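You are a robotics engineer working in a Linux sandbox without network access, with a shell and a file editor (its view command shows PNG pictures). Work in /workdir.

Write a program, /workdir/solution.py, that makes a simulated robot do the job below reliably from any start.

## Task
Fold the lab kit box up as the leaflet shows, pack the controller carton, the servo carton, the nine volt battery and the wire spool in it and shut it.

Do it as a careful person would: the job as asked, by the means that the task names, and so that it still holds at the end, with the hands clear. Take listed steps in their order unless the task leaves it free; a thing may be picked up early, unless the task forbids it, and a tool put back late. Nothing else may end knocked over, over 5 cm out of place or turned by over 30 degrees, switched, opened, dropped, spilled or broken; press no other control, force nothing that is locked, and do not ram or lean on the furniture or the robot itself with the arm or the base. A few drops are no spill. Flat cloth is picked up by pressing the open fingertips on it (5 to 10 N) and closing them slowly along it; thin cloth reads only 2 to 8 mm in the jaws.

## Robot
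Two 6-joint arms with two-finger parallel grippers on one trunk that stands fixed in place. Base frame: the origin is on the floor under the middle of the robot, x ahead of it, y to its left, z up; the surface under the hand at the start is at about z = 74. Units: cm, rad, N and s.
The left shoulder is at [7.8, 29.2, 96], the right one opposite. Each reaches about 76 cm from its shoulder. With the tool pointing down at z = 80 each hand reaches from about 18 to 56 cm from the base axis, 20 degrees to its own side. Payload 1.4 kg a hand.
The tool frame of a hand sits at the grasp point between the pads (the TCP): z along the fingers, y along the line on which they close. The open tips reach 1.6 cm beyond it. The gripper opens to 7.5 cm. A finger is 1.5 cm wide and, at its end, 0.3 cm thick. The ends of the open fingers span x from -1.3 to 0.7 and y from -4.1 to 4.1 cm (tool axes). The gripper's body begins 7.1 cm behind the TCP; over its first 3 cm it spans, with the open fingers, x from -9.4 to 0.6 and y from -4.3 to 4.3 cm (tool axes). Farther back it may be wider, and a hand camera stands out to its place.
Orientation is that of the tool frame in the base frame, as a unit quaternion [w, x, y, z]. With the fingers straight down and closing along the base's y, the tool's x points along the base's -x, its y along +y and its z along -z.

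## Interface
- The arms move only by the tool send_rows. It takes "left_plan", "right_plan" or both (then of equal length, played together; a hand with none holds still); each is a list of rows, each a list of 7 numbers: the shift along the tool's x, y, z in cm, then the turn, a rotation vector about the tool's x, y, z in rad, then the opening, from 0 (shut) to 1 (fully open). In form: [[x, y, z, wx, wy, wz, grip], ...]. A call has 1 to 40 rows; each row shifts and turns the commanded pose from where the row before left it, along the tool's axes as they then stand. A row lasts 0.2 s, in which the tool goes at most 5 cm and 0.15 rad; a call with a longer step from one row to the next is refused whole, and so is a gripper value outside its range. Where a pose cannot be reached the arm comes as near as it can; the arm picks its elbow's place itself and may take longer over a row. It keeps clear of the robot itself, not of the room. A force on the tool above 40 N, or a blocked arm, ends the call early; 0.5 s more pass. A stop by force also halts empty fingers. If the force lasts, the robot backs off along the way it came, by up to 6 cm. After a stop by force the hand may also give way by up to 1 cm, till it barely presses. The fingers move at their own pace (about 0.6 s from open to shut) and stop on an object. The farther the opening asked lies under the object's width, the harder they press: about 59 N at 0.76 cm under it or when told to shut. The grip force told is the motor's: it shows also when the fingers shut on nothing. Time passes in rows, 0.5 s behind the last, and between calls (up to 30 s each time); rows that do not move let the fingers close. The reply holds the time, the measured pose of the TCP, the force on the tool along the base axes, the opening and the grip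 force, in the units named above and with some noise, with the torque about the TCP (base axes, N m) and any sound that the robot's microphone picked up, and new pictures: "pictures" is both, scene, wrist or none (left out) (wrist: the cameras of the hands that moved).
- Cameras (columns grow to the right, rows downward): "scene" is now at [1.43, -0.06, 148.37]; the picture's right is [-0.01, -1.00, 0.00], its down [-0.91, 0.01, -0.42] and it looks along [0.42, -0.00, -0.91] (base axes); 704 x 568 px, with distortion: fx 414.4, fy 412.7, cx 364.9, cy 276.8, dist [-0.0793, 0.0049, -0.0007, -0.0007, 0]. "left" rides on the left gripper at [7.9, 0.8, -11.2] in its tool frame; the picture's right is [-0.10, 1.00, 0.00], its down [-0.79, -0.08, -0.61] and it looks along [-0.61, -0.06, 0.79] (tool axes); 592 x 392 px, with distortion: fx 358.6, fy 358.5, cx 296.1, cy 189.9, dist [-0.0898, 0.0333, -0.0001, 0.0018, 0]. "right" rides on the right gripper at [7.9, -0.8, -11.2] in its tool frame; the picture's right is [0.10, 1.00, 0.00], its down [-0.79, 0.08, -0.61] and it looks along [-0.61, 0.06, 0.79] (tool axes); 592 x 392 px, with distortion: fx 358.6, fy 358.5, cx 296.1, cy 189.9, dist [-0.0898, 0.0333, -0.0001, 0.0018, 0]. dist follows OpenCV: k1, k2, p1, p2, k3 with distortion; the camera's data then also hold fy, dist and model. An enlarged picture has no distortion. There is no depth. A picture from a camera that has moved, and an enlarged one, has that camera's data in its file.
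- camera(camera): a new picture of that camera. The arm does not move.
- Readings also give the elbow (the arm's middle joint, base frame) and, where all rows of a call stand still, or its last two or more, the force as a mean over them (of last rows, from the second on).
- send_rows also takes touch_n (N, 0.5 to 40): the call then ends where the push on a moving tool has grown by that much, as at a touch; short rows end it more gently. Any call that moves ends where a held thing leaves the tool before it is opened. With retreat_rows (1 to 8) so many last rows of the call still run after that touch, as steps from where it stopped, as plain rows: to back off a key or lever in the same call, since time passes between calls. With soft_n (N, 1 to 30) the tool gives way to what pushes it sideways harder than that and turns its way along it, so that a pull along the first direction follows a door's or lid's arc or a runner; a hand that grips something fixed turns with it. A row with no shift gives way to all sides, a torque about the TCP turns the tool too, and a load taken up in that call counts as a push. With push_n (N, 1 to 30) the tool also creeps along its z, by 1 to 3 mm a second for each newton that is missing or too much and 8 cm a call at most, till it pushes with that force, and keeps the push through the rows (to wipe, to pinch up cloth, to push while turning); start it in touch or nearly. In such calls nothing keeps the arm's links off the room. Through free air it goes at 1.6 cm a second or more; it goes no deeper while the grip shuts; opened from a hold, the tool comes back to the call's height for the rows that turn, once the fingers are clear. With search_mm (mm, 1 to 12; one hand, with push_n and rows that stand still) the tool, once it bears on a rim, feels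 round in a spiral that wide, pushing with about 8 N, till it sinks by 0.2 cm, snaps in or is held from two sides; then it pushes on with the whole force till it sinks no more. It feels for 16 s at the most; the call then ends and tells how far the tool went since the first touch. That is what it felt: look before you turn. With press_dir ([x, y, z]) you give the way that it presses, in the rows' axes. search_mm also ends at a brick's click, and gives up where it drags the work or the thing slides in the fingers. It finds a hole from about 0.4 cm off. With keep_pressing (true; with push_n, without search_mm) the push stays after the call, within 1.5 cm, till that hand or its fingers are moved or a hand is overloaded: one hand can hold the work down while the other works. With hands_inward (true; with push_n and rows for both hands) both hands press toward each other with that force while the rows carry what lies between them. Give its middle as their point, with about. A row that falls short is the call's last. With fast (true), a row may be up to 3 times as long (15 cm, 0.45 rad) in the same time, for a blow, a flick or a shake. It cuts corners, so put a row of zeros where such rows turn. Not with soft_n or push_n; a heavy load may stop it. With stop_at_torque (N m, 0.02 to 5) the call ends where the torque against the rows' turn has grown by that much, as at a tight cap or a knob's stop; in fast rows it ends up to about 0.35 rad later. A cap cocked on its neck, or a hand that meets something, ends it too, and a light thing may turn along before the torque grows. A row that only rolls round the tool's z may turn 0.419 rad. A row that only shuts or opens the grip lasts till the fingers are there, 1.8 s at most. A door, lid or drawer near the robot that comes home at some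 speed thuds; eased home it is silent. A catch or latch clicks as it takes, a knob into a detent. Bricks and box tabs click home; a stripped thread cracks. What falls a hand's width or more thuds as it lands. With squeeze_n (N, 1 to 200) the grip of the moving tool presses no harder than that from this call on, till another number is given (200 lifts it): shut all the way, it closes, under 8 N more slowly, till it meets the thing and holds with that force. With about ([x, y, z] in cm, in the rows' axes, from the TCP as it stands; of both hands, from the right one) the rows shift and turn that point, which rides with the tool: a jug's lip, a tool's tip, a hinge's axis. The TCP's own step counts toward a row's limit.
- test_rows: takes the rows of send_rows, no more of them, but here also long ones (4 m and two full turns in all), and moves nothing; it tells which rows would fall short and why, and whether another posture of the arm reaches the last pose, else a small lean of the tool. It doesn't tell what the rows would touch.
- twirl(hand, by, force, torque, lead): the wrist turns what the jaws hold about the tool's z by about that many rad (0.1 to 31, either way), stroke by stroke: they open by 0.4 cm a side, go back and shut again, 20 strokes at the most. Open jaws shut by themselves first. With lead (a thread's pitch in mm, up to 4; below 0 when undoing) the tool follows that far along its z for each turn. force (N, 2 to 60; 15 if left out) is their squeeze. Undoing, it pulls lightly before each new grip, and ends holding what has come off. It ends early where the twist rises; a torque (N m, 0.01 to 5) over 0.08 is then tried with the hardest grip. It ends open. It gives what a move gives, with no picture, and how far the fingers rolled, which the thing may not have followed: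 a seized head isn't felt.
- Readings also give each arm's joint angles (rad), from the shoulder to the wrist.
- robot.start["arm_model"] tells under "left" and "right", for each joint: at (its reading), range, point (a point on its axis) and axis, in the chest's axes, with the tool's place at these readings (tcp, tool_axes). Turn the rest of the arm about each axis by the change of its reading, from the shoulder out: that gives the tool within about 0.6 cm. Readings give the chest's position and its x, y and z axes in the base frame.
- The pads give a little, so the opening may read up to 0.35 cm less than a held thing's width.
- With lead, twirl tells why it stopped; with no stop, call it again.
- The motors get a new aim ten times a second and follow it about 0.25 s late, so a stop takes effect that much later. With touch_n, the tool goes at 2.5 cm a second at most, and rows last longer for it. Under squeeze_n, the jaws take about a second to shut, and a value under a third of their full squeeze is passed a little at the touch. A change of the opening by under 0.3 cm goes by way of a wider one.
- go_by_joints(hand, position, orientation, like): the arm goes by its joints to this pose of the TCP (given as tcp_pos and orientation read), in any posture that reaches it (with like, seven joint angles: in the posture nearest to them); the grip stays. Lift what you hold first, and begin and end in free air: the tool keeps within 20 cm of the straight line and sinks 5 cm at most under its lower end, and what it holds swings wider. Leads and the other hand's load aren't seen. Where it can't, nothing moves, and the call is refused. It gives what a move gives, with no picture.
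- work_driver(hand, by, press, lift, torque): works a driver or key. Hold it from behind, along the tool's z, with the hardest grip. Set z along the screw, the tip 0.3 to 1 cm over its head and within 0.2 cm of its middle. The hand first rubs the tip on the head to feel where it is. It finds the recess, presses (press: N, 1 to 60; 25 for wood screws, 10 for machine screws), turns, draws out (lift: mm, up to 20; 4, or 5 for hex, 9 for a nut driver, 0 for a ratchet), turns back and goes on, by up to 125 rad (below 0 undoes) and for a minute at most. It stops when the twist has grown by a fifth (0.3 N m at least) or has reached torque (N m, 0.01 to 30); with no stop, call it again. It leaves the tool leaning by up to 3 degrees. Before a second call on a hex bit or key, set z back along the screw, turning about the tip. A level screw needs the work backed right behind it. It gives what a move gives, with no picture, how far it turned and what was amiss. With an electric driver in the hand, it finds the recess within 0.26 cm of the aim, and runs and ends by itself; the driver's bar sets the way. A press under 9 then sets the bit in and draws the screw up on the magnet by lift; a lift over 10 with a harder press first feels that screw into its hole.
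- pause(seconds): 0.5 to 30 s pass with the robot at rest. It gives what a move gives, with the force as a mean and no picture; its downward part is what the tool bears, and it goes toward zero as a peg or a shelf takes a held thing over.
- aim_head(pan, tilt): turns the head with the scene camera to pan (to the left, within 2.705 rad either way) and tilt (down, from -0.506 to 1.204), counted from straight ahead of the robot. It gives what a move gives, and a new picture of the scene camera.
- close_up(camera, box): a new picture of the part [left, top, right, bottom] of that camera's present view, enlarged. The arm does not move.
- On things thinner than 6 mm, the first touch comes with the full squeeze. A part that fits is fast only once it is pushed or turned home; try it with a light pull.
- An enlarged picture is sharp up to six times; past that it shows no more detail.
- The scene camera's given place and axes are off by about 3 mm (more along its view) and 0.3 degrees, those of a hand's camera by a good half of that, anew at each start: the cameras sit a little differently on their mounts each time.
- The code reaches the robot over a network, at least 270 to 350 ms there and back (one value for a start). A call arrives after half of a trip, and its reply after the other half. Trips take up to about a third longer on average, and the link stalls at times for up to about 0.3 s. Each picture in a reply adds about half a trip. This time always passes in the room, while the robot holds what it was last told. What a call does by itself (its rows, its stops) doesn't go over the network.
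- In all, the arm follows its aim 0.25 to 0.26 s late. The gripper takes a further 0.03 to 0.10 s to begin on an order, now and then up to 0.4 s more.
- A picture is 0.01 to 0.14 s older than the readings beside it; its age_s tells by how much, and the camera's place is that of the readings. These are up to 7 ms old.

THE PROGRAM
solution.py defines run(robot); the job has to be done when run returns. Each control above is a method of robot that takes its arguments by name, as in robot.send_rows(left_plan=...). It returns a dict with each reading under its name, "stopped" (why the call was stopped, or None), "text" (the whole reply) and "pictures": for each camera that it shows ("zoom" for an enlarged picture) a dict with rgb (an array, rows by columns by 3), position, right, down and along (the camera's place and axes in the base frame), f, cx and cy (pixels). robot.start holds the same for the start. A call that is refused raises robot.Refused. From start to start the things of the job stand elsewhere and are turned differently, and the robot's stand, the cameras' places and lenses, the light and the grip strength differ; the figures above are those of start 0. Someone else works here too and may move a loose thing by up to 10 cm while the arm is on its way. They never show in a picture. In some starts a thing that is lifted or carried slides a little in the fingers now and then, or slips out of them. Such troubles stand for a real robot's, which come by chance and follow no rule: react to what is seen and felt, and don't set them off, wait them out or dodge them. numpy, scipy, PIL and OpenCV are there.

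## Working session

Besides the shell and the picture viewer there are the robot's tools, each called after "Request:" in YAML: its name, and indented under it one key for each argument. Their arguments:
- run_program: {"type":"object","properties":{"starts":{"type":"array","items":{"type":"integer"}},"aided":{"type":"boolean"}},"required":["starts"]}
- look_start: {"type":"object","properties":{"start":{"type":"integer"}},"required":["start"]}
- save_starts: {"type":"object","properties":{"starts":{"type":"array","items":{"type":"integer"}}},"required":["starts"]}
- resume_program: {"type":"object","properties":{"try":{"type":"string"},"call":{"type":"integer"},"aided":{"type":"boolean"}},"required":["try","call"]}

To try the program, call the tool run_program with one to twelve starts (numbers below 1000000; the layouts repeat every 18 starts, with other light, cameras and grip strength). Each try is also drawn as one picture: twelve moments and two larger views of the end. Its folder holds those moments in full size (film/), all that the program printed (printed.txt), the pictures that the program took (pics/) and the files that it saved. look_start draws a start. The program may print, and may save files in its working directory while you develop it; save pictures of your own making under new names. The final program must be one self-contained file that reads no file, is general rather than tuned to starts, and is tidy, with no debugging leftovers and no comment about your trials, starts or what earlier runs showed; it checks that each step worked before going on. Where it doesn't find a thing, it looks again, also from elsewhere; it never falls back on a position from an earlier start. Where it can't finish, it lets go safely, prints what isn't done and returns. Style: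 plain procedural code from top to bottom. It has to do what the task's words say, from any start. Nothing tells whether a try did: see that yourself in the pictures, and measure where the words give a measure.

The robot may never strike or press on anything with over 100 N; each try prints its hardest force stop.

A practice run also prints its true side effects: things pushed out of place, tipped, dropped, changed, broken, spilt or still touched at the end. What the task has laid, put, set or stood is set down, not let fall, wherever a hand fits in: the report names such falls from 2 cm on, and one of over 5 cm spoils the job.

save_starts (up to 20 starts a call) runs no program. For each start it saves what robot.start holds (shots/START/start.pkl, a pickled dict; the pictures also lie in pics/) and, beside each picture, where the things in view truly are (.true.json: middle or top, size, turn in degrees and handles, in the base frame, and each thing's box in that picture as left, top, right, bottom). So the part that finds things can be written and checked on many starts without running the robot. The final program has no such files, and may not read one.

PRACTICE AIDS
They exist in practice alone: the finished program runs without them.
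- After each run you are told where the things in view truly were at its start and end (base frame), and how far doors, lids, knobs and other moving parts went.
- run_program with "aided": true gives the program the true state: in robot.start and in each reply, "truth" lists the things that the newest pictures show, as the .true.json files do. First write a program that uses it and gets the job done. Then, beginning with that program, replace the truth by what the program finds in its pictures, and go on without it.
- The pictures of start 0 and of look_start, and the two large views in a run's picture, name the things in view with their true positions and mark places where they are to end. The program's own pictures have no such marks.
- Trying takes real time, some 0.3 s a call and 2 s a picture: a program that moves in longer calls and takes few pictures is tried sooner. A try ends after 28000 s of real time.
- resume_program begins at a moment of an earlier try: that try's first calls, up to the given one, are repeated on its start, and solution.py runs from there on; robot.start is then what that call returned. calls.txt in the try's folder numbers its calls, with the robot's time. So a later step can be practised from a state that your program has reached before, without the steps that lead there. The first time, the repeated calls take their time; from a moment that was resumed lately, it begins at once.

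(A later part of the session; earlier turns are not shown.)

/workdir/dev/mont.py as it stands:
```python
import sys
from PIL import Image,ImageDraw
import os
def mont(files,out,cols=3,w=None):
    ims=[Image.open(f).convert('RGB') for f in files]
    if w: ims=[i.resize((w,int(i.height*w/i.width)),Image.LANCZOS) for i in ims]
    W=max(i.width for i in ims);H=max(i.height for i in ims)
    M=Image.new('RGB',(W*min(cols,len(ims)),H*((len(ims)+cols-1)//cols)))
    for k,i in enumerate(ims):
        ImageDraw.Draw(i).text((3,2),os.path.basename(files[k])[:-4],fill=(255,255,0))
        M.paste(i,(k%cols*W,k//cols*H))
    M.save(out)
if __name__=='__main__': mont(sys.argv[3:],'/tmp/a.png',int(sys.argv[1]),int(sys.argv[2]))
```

View /tmp/a.png

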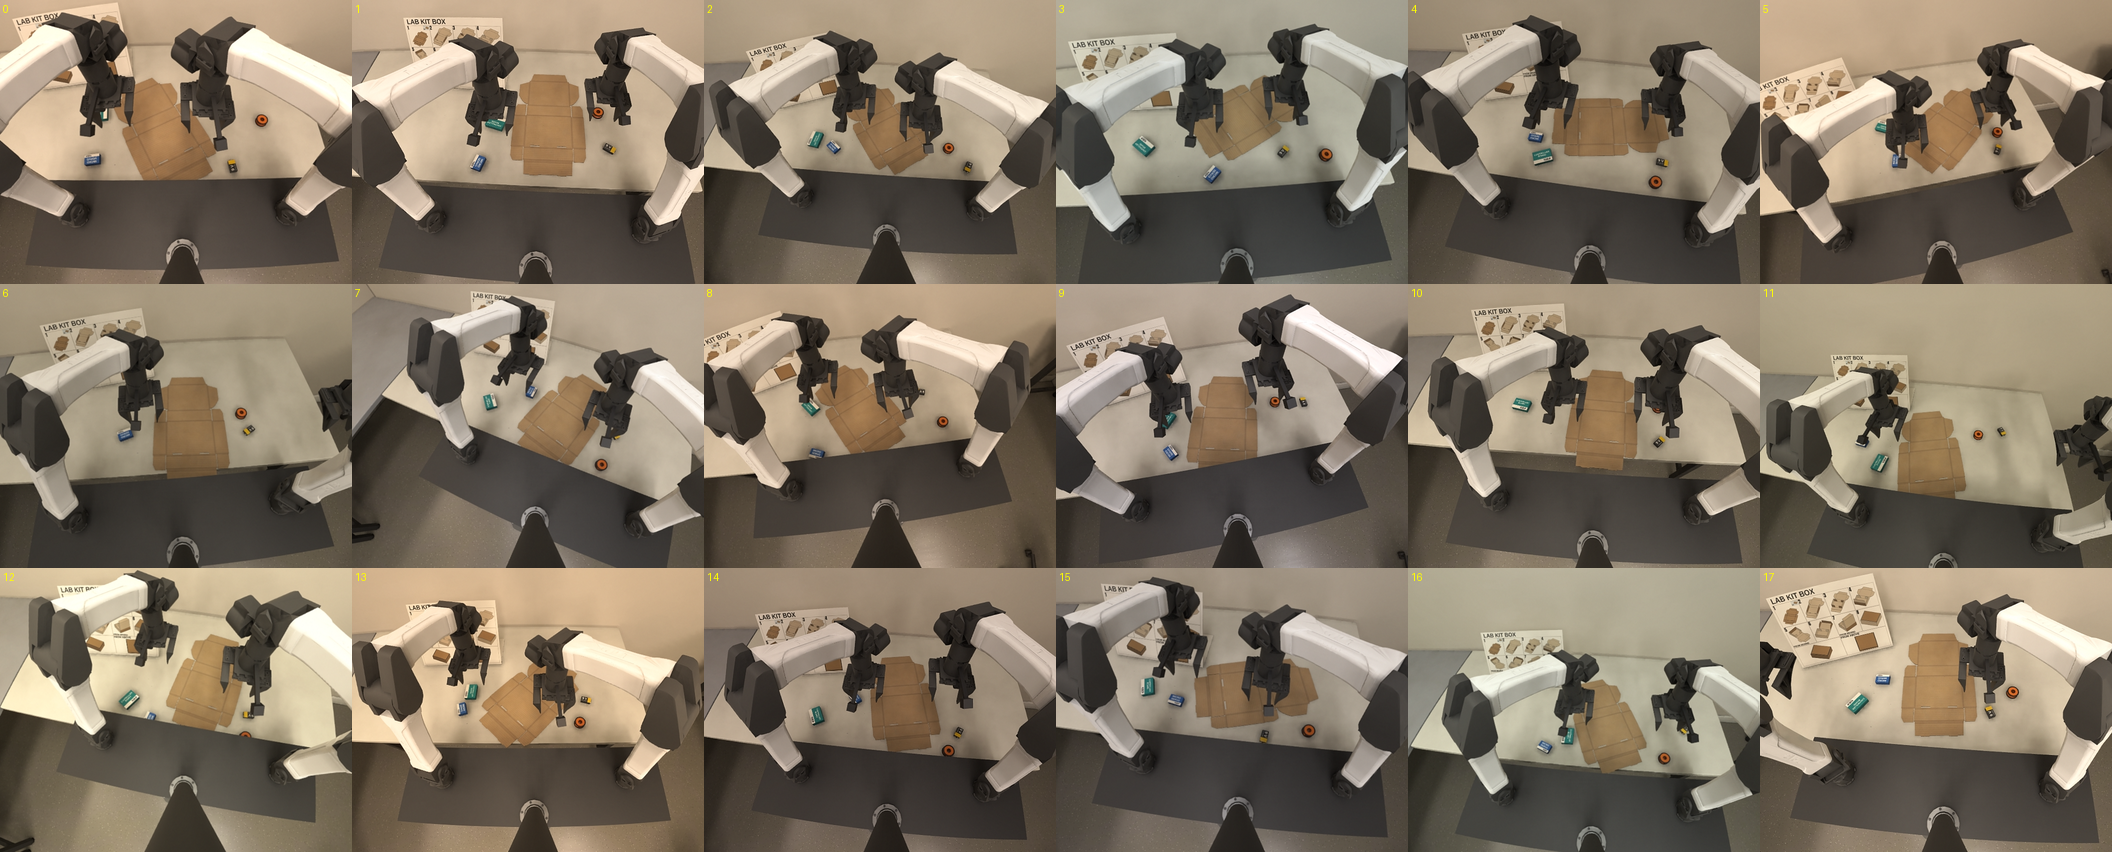

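```bash
cd /workdir; sed -n '/^def run/,$p' runs/015_start17/solution.py; cd dev; python3 vis0.py 015_start17 | cut -c1-150; python3 cal0.py | cut -c1-220 | head -12; cd ../runs/015_start17; python3 ../../dev/mont.py 5 350 p??_[lr]*.png; cat ../../shots/17/pics/000_scene.true.json | head -c 1500; sed -n '/^def run/,$p' ../022_start17/solution.py | cut -c1-250 | head -20; cat ../022_start17/log.txt | cut -c1-200
```

```text
def run(robot):
    robot=init(robot)
    move(left=park('left'),right=park('right'))
    snap('s',(0,5,0),150)
    rng=np.random.default_rng(1)
    for h in SIDE:
        s=SIDE[h];L=[]
        while len(L)<16:
            R=rz(rng.uniform(0,360));R=R@rx(rng.uniform(0,40))@R.T@rz(rng.uniform(-180,180))@DOWN
            al=R@[-.61,-.06*s,.79]
            if al[2]>-.7: continue
            p=B((rng.uniform(-3,3),rng.uniform(-4,12),0))-al*rng.uniform(28,36)-R@[7.9,.8*s,-11.2]
            q,m=ik(h,p,R)
            if m>.15 and p[2]>84 and p[1]*s>-8: L.append((q[5],p,R))
        for i,(_,p,R) in enumerate(sorted(L,key=lambda t:t[0])):
            move(**{h:A(p,R,(0,0,0),v=4.5,j=True,g=1)},hold=1);snap(h,h)
        move(**{h:park(h)})
l [ 0.37  0.87  0.96  1.26  1.59 -1.73] dp [ 0.19 -0.17  0.09] dw(tool) [ 0.34 -0.53  3.33] 130 0.10 sd 0.21
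l [ 0.64  0.53  1.62  0.71  1.82 -1.61] dp [ 0.15 -0.27 -0.02] dw(tool) [ 0.57 -0.35  3.77] 106 0.09 sd 0.38
l [ 0.69  0.3   1.97  0.62  1.76 -1.17] dp [ 0.16 -0.09  0.01] dw(tool) [ 0.45 -0.16  3.46] 111 0.11 sd 0.40
l [ 0.48  0.61  1.31  1.3   1.72 -1.04] dp [ 0.29 -0.37  0.14] dw(tool) [ 0.21 -0.2   3.76] 134 0.11 sd 0.24
l [ 0.45  0.75  1.15  1.37  1.63 -0.9 ] dp [ 0.4  -0.36  0.13] dw(tool) [ 0.24 -0.08  3.74] 136 0.11 sd 0.22
l [ 0.65  0.63  1.44  1.11  1.92 -0.58] dp [ 0.29 -0.09  0.06] dw(tool) [0.61 0.23 3.61] 173 0.09 sd 0.17
l [ 0.44  0.53  1.59  0.93  1.58 -0.33] dp [ 0.14 -0.14  0.14] dw(tool) [0.3  0.41 3.79] 115 0.12 sd 0.23
l [ 0.43  0.31  1.81  1.01  1.48 -0.18] dp [ 0.14 -0.15  0.16] dw(tool) [-0.01  0.26  3.72] 152 0.12 sd 0.23
l [ 0.51  0.25  2.02  0.75  1.59 -0.14] dp [0.18 0.01 0.14] dw(tool) [0.26 0.37 3.43] 154 0.16 sd 0.18
l [0.39 0.31 1.89 0.93 1.32 0.25] dp [ 0.09 -0.05  0.17] dw(tool) [-0.15  0.21  3.72] 109 0.12 sd 0.45
l [0.75 0.64 1.37 1.22 1.77 0.27] dp [ 0.24 -0.02  0.1 ] dw(tool) [0.28 0.17 3.4 ] 123 0.08 sd 0.23
l [0.73 0.63 1.38 1.18 1.66 0.62] dp [0.02 0.   0.03] dw(tool) [-0.14  0.32  3.72] 109 0.09 sd 0.29
l [0.34 0.52 1.7  0.76 1.28 0.63] dp [0.09 0.05 0.  ] dw(tool) [-0.22  0.47  3.6 ] 91 0.04 sd 0.68
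l [0.58 0.4  1.68 0.91 1.32 1.07] dp [-0.01  0.21 -0.03] dw(tool) [-0.42  0.27  3.36] 84 0.08 sd 0.39
l [0.69 0.54 1.63 0.98 1.53 1.57] dp [0.01 0.22 0.1 ] dw(tool) [-0.23  0.27  3.42] 142 0.12 sd 0.18
l [0.83 0.54 1.58 1.   1.69 1.62] dp [-0.02  0.27  0.06] dw(tool) [-0.34  0.37  3.49] 164 0.11 sd 0.18
r [ 0.67  0.78  1.21  0.73  1.85 -1.81] dp [-0.05 -0.24  0.28] dw(tool) [0.65 0.62 1.03] 116 0.07 sd 0.27
r [ 0.64  0.92  0.92  1.19  1.57 -1.63] dp [-0.    0.05  0.17] dw(tool) [0.85 0.71 0.54] 128 0.10 sd 0.30
r [ 0.89  0.45  1.67  0.73  1.96 -1.16] dp [-0.24 -0.13  0.16] dw(tool) [1.09 0.39 1.02] 157 0.09 sd 0.34
r [ 0.76  0.73  1.27  0.92  1.84 -1.08] dp [-0.26  0.01  0.13] dw(tool) [1.31 0.08 0.8 ] 146 0.09 sd 0.25
r [ 0.53  0.71  1.22  1.22  1.47 -1.04] dp [-0.21 -0.    0.03] dw(tool) [1.6  0.03 0.72] 167 0.11 sd 0.17
r [ 0.65  0.99  0.76  1.36  1.67 -0.97] dp [-0.11 -0.06  0.09] dw(tool) [ 1.38 -0.06  1.03] 191 0.11 sd 0.14
r [ 0.64  0.89  1.04  1.15  1.47 -0.93] dp [-0.19 -0.1  -0.06] dw(tool) [ 1.47 -0.04  0.66] 95 0.10 sd 0.18
r [ 0.89  0.49  1.75  0.56  2.16 -0.87] dp [-0.25 -0.19  0.16] dw(tool) [1.12 0.12 1.11] 156 0.15 sd 0.33
r [ 0.81  0.78  1.11  1.23  1.76 -0.52] dp [-0.3   0.15 -0.01] dw(tool) [ 1.44 -0.56  0.92] 172 0.12 sd 0.17
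r [ 0.86  0.44  1.8   0.72  1.87 -0.27] dp [-0.29 -0.1  -0.01] dw(tool) [ 1.28 -0.68  1.11] 200 0.18 sd 0.13
r [0.74 0.48 1.62 0.93 1.46 0.09] dp [-0.37  0.1  -0.03] dw(tool) [ 1.29 -1.37  0.53] 146 0.10 sd 0.21
r [0.83 0.62 1.28 1.26 1.61 0.16] dp [-0.21  0.14 -0.11] dw(tool) [ 1.02 -1.46  1.08] 132 0.10 sd 0.28
r [0.71 0.48 1.62 0.91 1.48 0.29] dp [-0.33  0.07 -0.08] dw(tool) [ 0.88 -1.47  0.46] 116 0.09 sd 0.48
r [0.78 0.48 1.5  1.2  1.51 0.36] dp [-0.18  0.13 -0.11] dw(tool) [ 0.73 -1.7   0.96] 127 0.17 sd 0.34
r [0.78 0.71 1.26 1.1  1.7  0.39] dp [-0.23  0.07 -0.14] dw(tool) [ 0.74 -1.4   1.06] 128 0.08 sd 0.32
r [0.84 0.7  1.36 1.06 1.62 0.81] dp [-0.08  0.09 -0.24] dw(tool) [ 0.41 -1.55  1.06] 93 0.11 sd 0.24
015_start17 l off rms [0.1  0.16 0.07] [0.16 0.16 0.16] off [ 0.03  0.5  -0.89  0.71 -0.25 -3.54]
015_start17 l off+cam rms [0.09 0.12 0.06] [0.16 0.15 0.17] off [-0.05  0.44 -0.49  0.36 -0.26 -3.56]
015_start17 l +back rms [0.08 0.06 0.06] [0.11 0.06 0.06] off [-0.01  0.52 -0.54  0.37 -0.28 -3.27]
015_start17 l +grav+T rms [0.06 0.06 0.05] [0.11 0.07 0.05] off [-0.1   0.28  0.01  0.04 -0.28 -3.35]
     cam [-0.04 -0.06 -0.16] [-0.07 -0.11  0.06] back [-0.17 -0.08 -0.06 -0.08 -0.08 -0.29] grav [ 0.   -0.21  0.49  4.28  2.19 -0.  ] [ 0.13 -0.17  0.09]
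015_start17 r off rms [0.1  0.12 0.09] [0.21 0.27 0.17] off [ 0.4  -1.38  2.36 -2.06  0.94  1.16]
015_start17 r off+cam rms [0.07 0.09 0.07] [0.16 0.16 0.16] off [ 0.4  -0.83  1.44 -1.41  1.01  1.23]
015_start17 r +back rms [0.05 0.07 0.06] [0.16 0.13 0.08] off [ 0.43 -0.55  1.18 -1.36  1.05  1.22]
015_start17 r +grav+T rms [0.06 0.05 0.05] [0.09 0.08 0.09] off [-0.09 -0.8   1.68 -1.16  0.96  0.71]
     cam [0.22 0.1  0.  ] [ 0.23 -0.38 -0.02] back [-0.13 -0.01  0.03 -0.03 -0.06  0.03] grav [ 0.    0.59 -3.04  3.98  1.74  0.01] [-0.4   0.24 -0.04]
015_start1 l off rms [0.28 0.25 0.1 ] [0.36 0.21 0.16] off [ 1.16 -0.76  1.35 -1.64  2.06 -1.11]
015_start1 l off+cam rms [0.11 0.14 0.08] [0.33 0.12 0.17] off [ 1.07 -0.71  1.28 -1.51  2.3  -1.17]
{"time_s": 0.0, "things": [{"name": "lab kit box", "centre": [42.3, 5.2, 74.1], "size": [19.3, 15.3, 0.3], "yaw": -85.0, "tilt": 0, "foot_top_z": [74.0, 74.3], "box": [309, 215, 407, 281]}, {"name": "controller carton", "centre": [34.1, 37.4, 75.0], "size": [7.5, 5.2, 2.0], "yaw": 147.0, "tilt": 0, "foot_top_z": [74.0, 76.0], "box": [171, 248, 218, 293]}, {"name": "lab kit box inside", "top": [42.5, 5.3, 74.3], "size": [16.6, 11.6], "yaw": -85.0}, {"name": "servo carton", "centre": [45.9, 29.2, 75.0], "size": [5.6, 3.8, 2.0], "yaw": 92.0, "tilt": 0, "foot_top_z": [74.0, 76.0], "box": [230, 213, 261, 234]}, {"name": "nine volt battery", "centre": [34.3, -15.4, 74.8], "size": [4.8, 2.6, 1.7], "yaw": 24.0, "tilt": 0, "foot_top_z": [74.0, 75.7], "box": [449, 276, 471, 302]}, {"name": "wire spool", "centre": [43.7, -24.8, 75.0], "size": [4.8, 4.8, 2.0], "yaw": -83.0, "tilt": 0, "foot_top_z": [74.0, 76.0], "box": [492, 237, 518, 262]}, {"name": "lab kit box right front ear", "centre": [33.2, -7.9, 74.1], "handles": [[30.9, -7.7, 74.1]], "moves":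 "turns", "axis": [-0.09, 1.0, 0.0], "pivot": [36.1, -7.7, 74.1], "now": -0.0, "shut_open": [90.0, 0.0], "box": [409, 279, 434, 308]}, {"name": "lab kit box right side", "centre": [43.4, -7.0, 74.1], "moves": "turns", "axis": [-1.0, -0.09, 0.0], "pivot": [43.2, -4.4, 74.1], "now": 0.0, "shut_open": [90.0, 0.0], "box": [404, 216, 433, 280]}, {"name": "lab kit box front wall", "centre": [32.0, 4.3, 74.1], "moves": "turns", "axis": [-0.09, 1.0,def run(robot):
    robot=init(robot)
    for s,h,o in ((1,'right','left'),(-1,'left','right')):
        HR=lean((-s,0,0),22)@D;hp=np.array((-2.5*s,0,.28))
        move(**{o:W(hp+9*Z,HR,g=0),h:W((16*s,0,9),D,g=0)});hold_down(o,hp,HR)
        fold_flat(h,(9.65*s,0,0),(s,0,0),5.3,D,o,hp,HR,148,Fo=4 if s>0 else 7,wait=40,tag=h)
        move(**{o:let_up(o,hp,HR)});rebox()
    snap('sides');mark('sides')
    if min(ang('ls','rs'))<65: return
    carry((36,0),-90);mark('carried')
    for s,h,o in ((-1,'left','right'),(1,'right','left')):
        HR=lean((-s,0,0),20)@D;hp=np.array((-3.5*s,0,.28))
        move(**{o:W(hp+9*Z,HR,g=0),h:W((12*s,0,9),D,g=0)});hold_down(o,hp,HR,15)
        ear(h,s,-1,120,h[0]+'fe');ear(h,s,1,120,h[0]+'be')
        move(**{o:let_up(o,hp,HR)});rebox()
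    snap('ears',(0,0,0),75);mark('ears')
    if min(ang('lfe','rfe'))<45: return
    G=side_grip(0,-2);take(G)
    for a in (12,24,36): move(**pitch(G,a),tag='pitch',hold=8*(a>30))
    move(**pitch(G,18,0));move(**pitch(G,0,0));drop(G);snap('pitched');mark('pitched')
right in r (14.5,-0.2,0.0) e(-0.4,-0.2,0.0) F(8,-3,5) g0.0 | (39.9,3.8,74.1) -88  
right lift l (-2.8,-0.4,-0.1) e(-0.3,-0.4,-0.4) F(-6,-2,24) g0.0 r (6.6,-0.1,3.9) e(-7.0,-0.1,0.5) F(1,-2,-2) g0.0 | (39.9,3.8,74.1) -88  rs 7.0
right out l (-2.8,-0.4,-0.1) e(-0.3,-0.4,-0.4) F(-4,-2,22) g0.0 r (16.0,0.0,0.0) e(-0.0,0.0,-0.1) F(1,-0,3) g0.0 | (39.9,3.8,74.1) -88  rs 7.0
right up r (10.7,-0.1,4.8) e(0.4,-0.1,0.6) F(4,-1,1) g0.0 | (39.9,3.8,74.1) -88  rs 75.1
right over l (-2.9,-0.3,0.0) e(-0.4,-0.3,-0.3) F(-2,-2,12) g0.0 r (6.3,-0.0,3.1) e(0.3,-0.0,0.6) F(5,-4,5) g0.0 | (39.9,3.8,74.1) -88  rs 137.4 rfe -5.8 rbe -5.7
right rel r (11.6,-0.1,7.9) e(-0.1,-0.1,-0.1) F(0,-1,-3) g0.0 | (39.9,3.8,74.1) -88  rs 81.2 rfe -1.0 rbe -0.9
left in l (-14.6,0.1,-0.1) e(0.3,0.1,-0.1) F(-8,-1,6) g0.0 | (39.9,3.8,74.1) -88  rs 81.2 rfe -0.9 rbe -0.9
left lift l (-6.9,0.6,4.2) e(6.7,0.6,0.8) F(0,-1,-1) g0.0 r (2.7,-0.6,0.0) e(0.2,-0.6,-0.2) F(5,-0,25) g0.0 | (39.9,3.8,74.1) -88  rs 81.2 ls 6.5 rfe -0.9 rbe -0.9
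left out l (-16.0,0.1,-0.1) e(0.1,0.1,-0.2) F(-1,0,4) g0.0 r (2.7,-0.6,0.1) e(0.2,-0.6,-0.2) F(3,1,24) g0.0 | (39.9,3.8,74.1) -88  ls 6.5 rs 81.2 rfe -0.9 rbe -0.9
left up l (-10.7,0.4,4.8) e(-0.5,0.4,0.5) F(-6,1,1) g0.0 | (39.9,3.8,74.1) -88  ls 76.0 rs 81.2 rfe -0.9 rbe -0.9
left over l (-6.2,0.3,2.8) e(-0.1,0.3,0.3) F(-5,-2,8) g0.0 r (2.8,-0.5,0.2) e(0.3,-0.5,-0.1) F(-0,-0,12) g0.0 | (39.9,3.8,74.1) -88  ls 140.3 rs 81.1 lbe -11.6 lfe -11.7 rfe -0.9 rbe -0.9
left rel l (-11.8,0.1,7.9) e(-0.1,0.1,-0.1) F(1,0,-2) g0.0 | (39.9,3.8,74.1) -88  rs 81.1 ls 82.9 rfe -0.9 lbe -0.7 lfe -0.7 rbe -0.9
  [1 sides] t=88 (39.9,3.8,74.1) -88  ls 82.9 rs 81.1 lbe -0.7 lfe -0.7 rbe -0.9 rfe -0.9
MARK sides 26
take l (-9.7,2.0,3.1) e(-0.0,-0.0,0.1) F(-3,-3,1) g0.2 r (9.5,2.0,3.3) e(-0.2,-0.0,0.3) F(4,-4,2) g0.2 | (39.9,3.9,74.2) -88  ls 90.1 rs 89.5 lbe -0.7 rbe -0.9 rfe -0.9
carry l (-9.6,2.0,5.9) e(0.0,0.0,-0.1) F(2,2,-0) g0.2 r (9.8,2.0,5.9) e(0.1,-0.0,-0.1) F(-3,6,-1) g0.2 | (36.0,0.0,76.9) -90  ls 89.4 rs 90.4 lbe -0.7 rbe -0.9 rfe -0.9 bw -1.3
drop l (-9.7,2.2,9.0) e(-0.0,0.2,-0.0) F(-0,-0,-2) g2.6 r (9.8,2.2,8.9) e(0.2,0.2,-0.1) F(0,-1,-2) g2.6 | (36.1,0.0,74.1) -90  rs 81.2 ls 82.9 lbe -0.7 rbe -0.9 rfe -0.9
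MARK carried 32
   >> lfe 50 left hand out of reach, approached as far as the arm can: row 7 (row 7: the arm would meet the robot's body; short by 2.3 cm and 0.017 rad)
lfe 50 l (-11.9,-10.0,7.7) e(-5.6,0.3,6.0) F(-1,3,-0) g0.0 | (36.1,0.0,74.1) -90  rs 81.2 rfe -0.9 rbe -0.9 ls 82.9
lfe l (-12.3,-5.4,7.5) e(-6.6,-0.2,5.3) F(-1,-2,1) g0.0 | (36.1,0.0,74.1) -90  rs 81.2 ls 82.9 rfe -0.9 rbe -0.9
lfe rel l (-13.5,-10.7,13.2) e(-7.5,-0.7,5.4) F(1,-1,-2) g0.0 | (36.1,0.0,74.1) -90  rs 81.2 rfe -0.9 rbe -0.9 ls 82.9
lbe 50 l (-12.2,8.6,6.8) e(-5.9,-1.7,5.1) F(0,0,-2) g0.0 | (36.1,0.0,74.1) -90  rs 81.2 ls 82.9 rfe -0.9 rbe -0.9
lbe l (-12.7,3.4,7.2) e(-7.0,-1.8,5.0) F(1,4,0) g0.0 | (36.1,0.0,74.1) -90  rs 81.2 ls 82.9 rfe -0.9 rbe -0.9
lbe rel l (-13.5,9.3,12.5) e(-7.5,-0.7,4.8) F(-1,-4,-2) g0.0 | (36.1,0.0,74.1) -90  rs 81.2 rfe -0.9 rbe -0.9 ls 82.9
   >> rfe 50 right hand out of reach, approached as far as the arm can: row 7 (row 7: the arm would meet the robot's body; short by 2.1 cm and 0.017 rad)
rfe 50 r (11.7,-10.0,7.7) e(5.4,0.4,6.0) F(0,2,0) g0.0 | (36.1,0.0,74.1) -90  ls 83.1 rfe -0.9 rs 81.1 rbe -0.9
rfe r (12.6,-5.4,7.3) e(6.9,-0.2,5.1) F(2,-3,1) g0.0 | (36.1,0.0,74.1) -90  ls 83.0 rfe -0.9 rs 81.1 rbe -0.9
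rfe rel r (13.4,-10.4,13.0) e(7.3,-0.4,5.3) F(-1,-1,-3) g0.0 | (36.1,0.0,74.1) -90  ls 83.0 rfe -0.9 rs 81.1
rbe 50 r (12.2,9.1,7.1) e(5.9,-1.2,5.4) F(0,3,-1) g0.0 | (36.1,0.0,74.1) -90  ls 83.0 rbe -0.9 rs 81.1
rbe r (12.8,3.5,7.0) e(7.1,-1.7,4.8) F(0,4,-1) g0.0 | (36.1,0.0,74.1) -90  ls 83.0 rs 81.1 rbe -0.9 rfe -0.9
rbe rel r (13.6,9.3,12.6) e(7.5,-0.7,4.9) F(-1,-4,-2) g0.0 | (36.1,0.0,74.1) -90  ls 83.0 rbe -0.9 rs 81.1
  [2 ears] t=160 (36.1,0.0,74.1) -90  rbe -0.9 ls 83.0 rs 81.1 rfe -0.9
MARK ears 51
```

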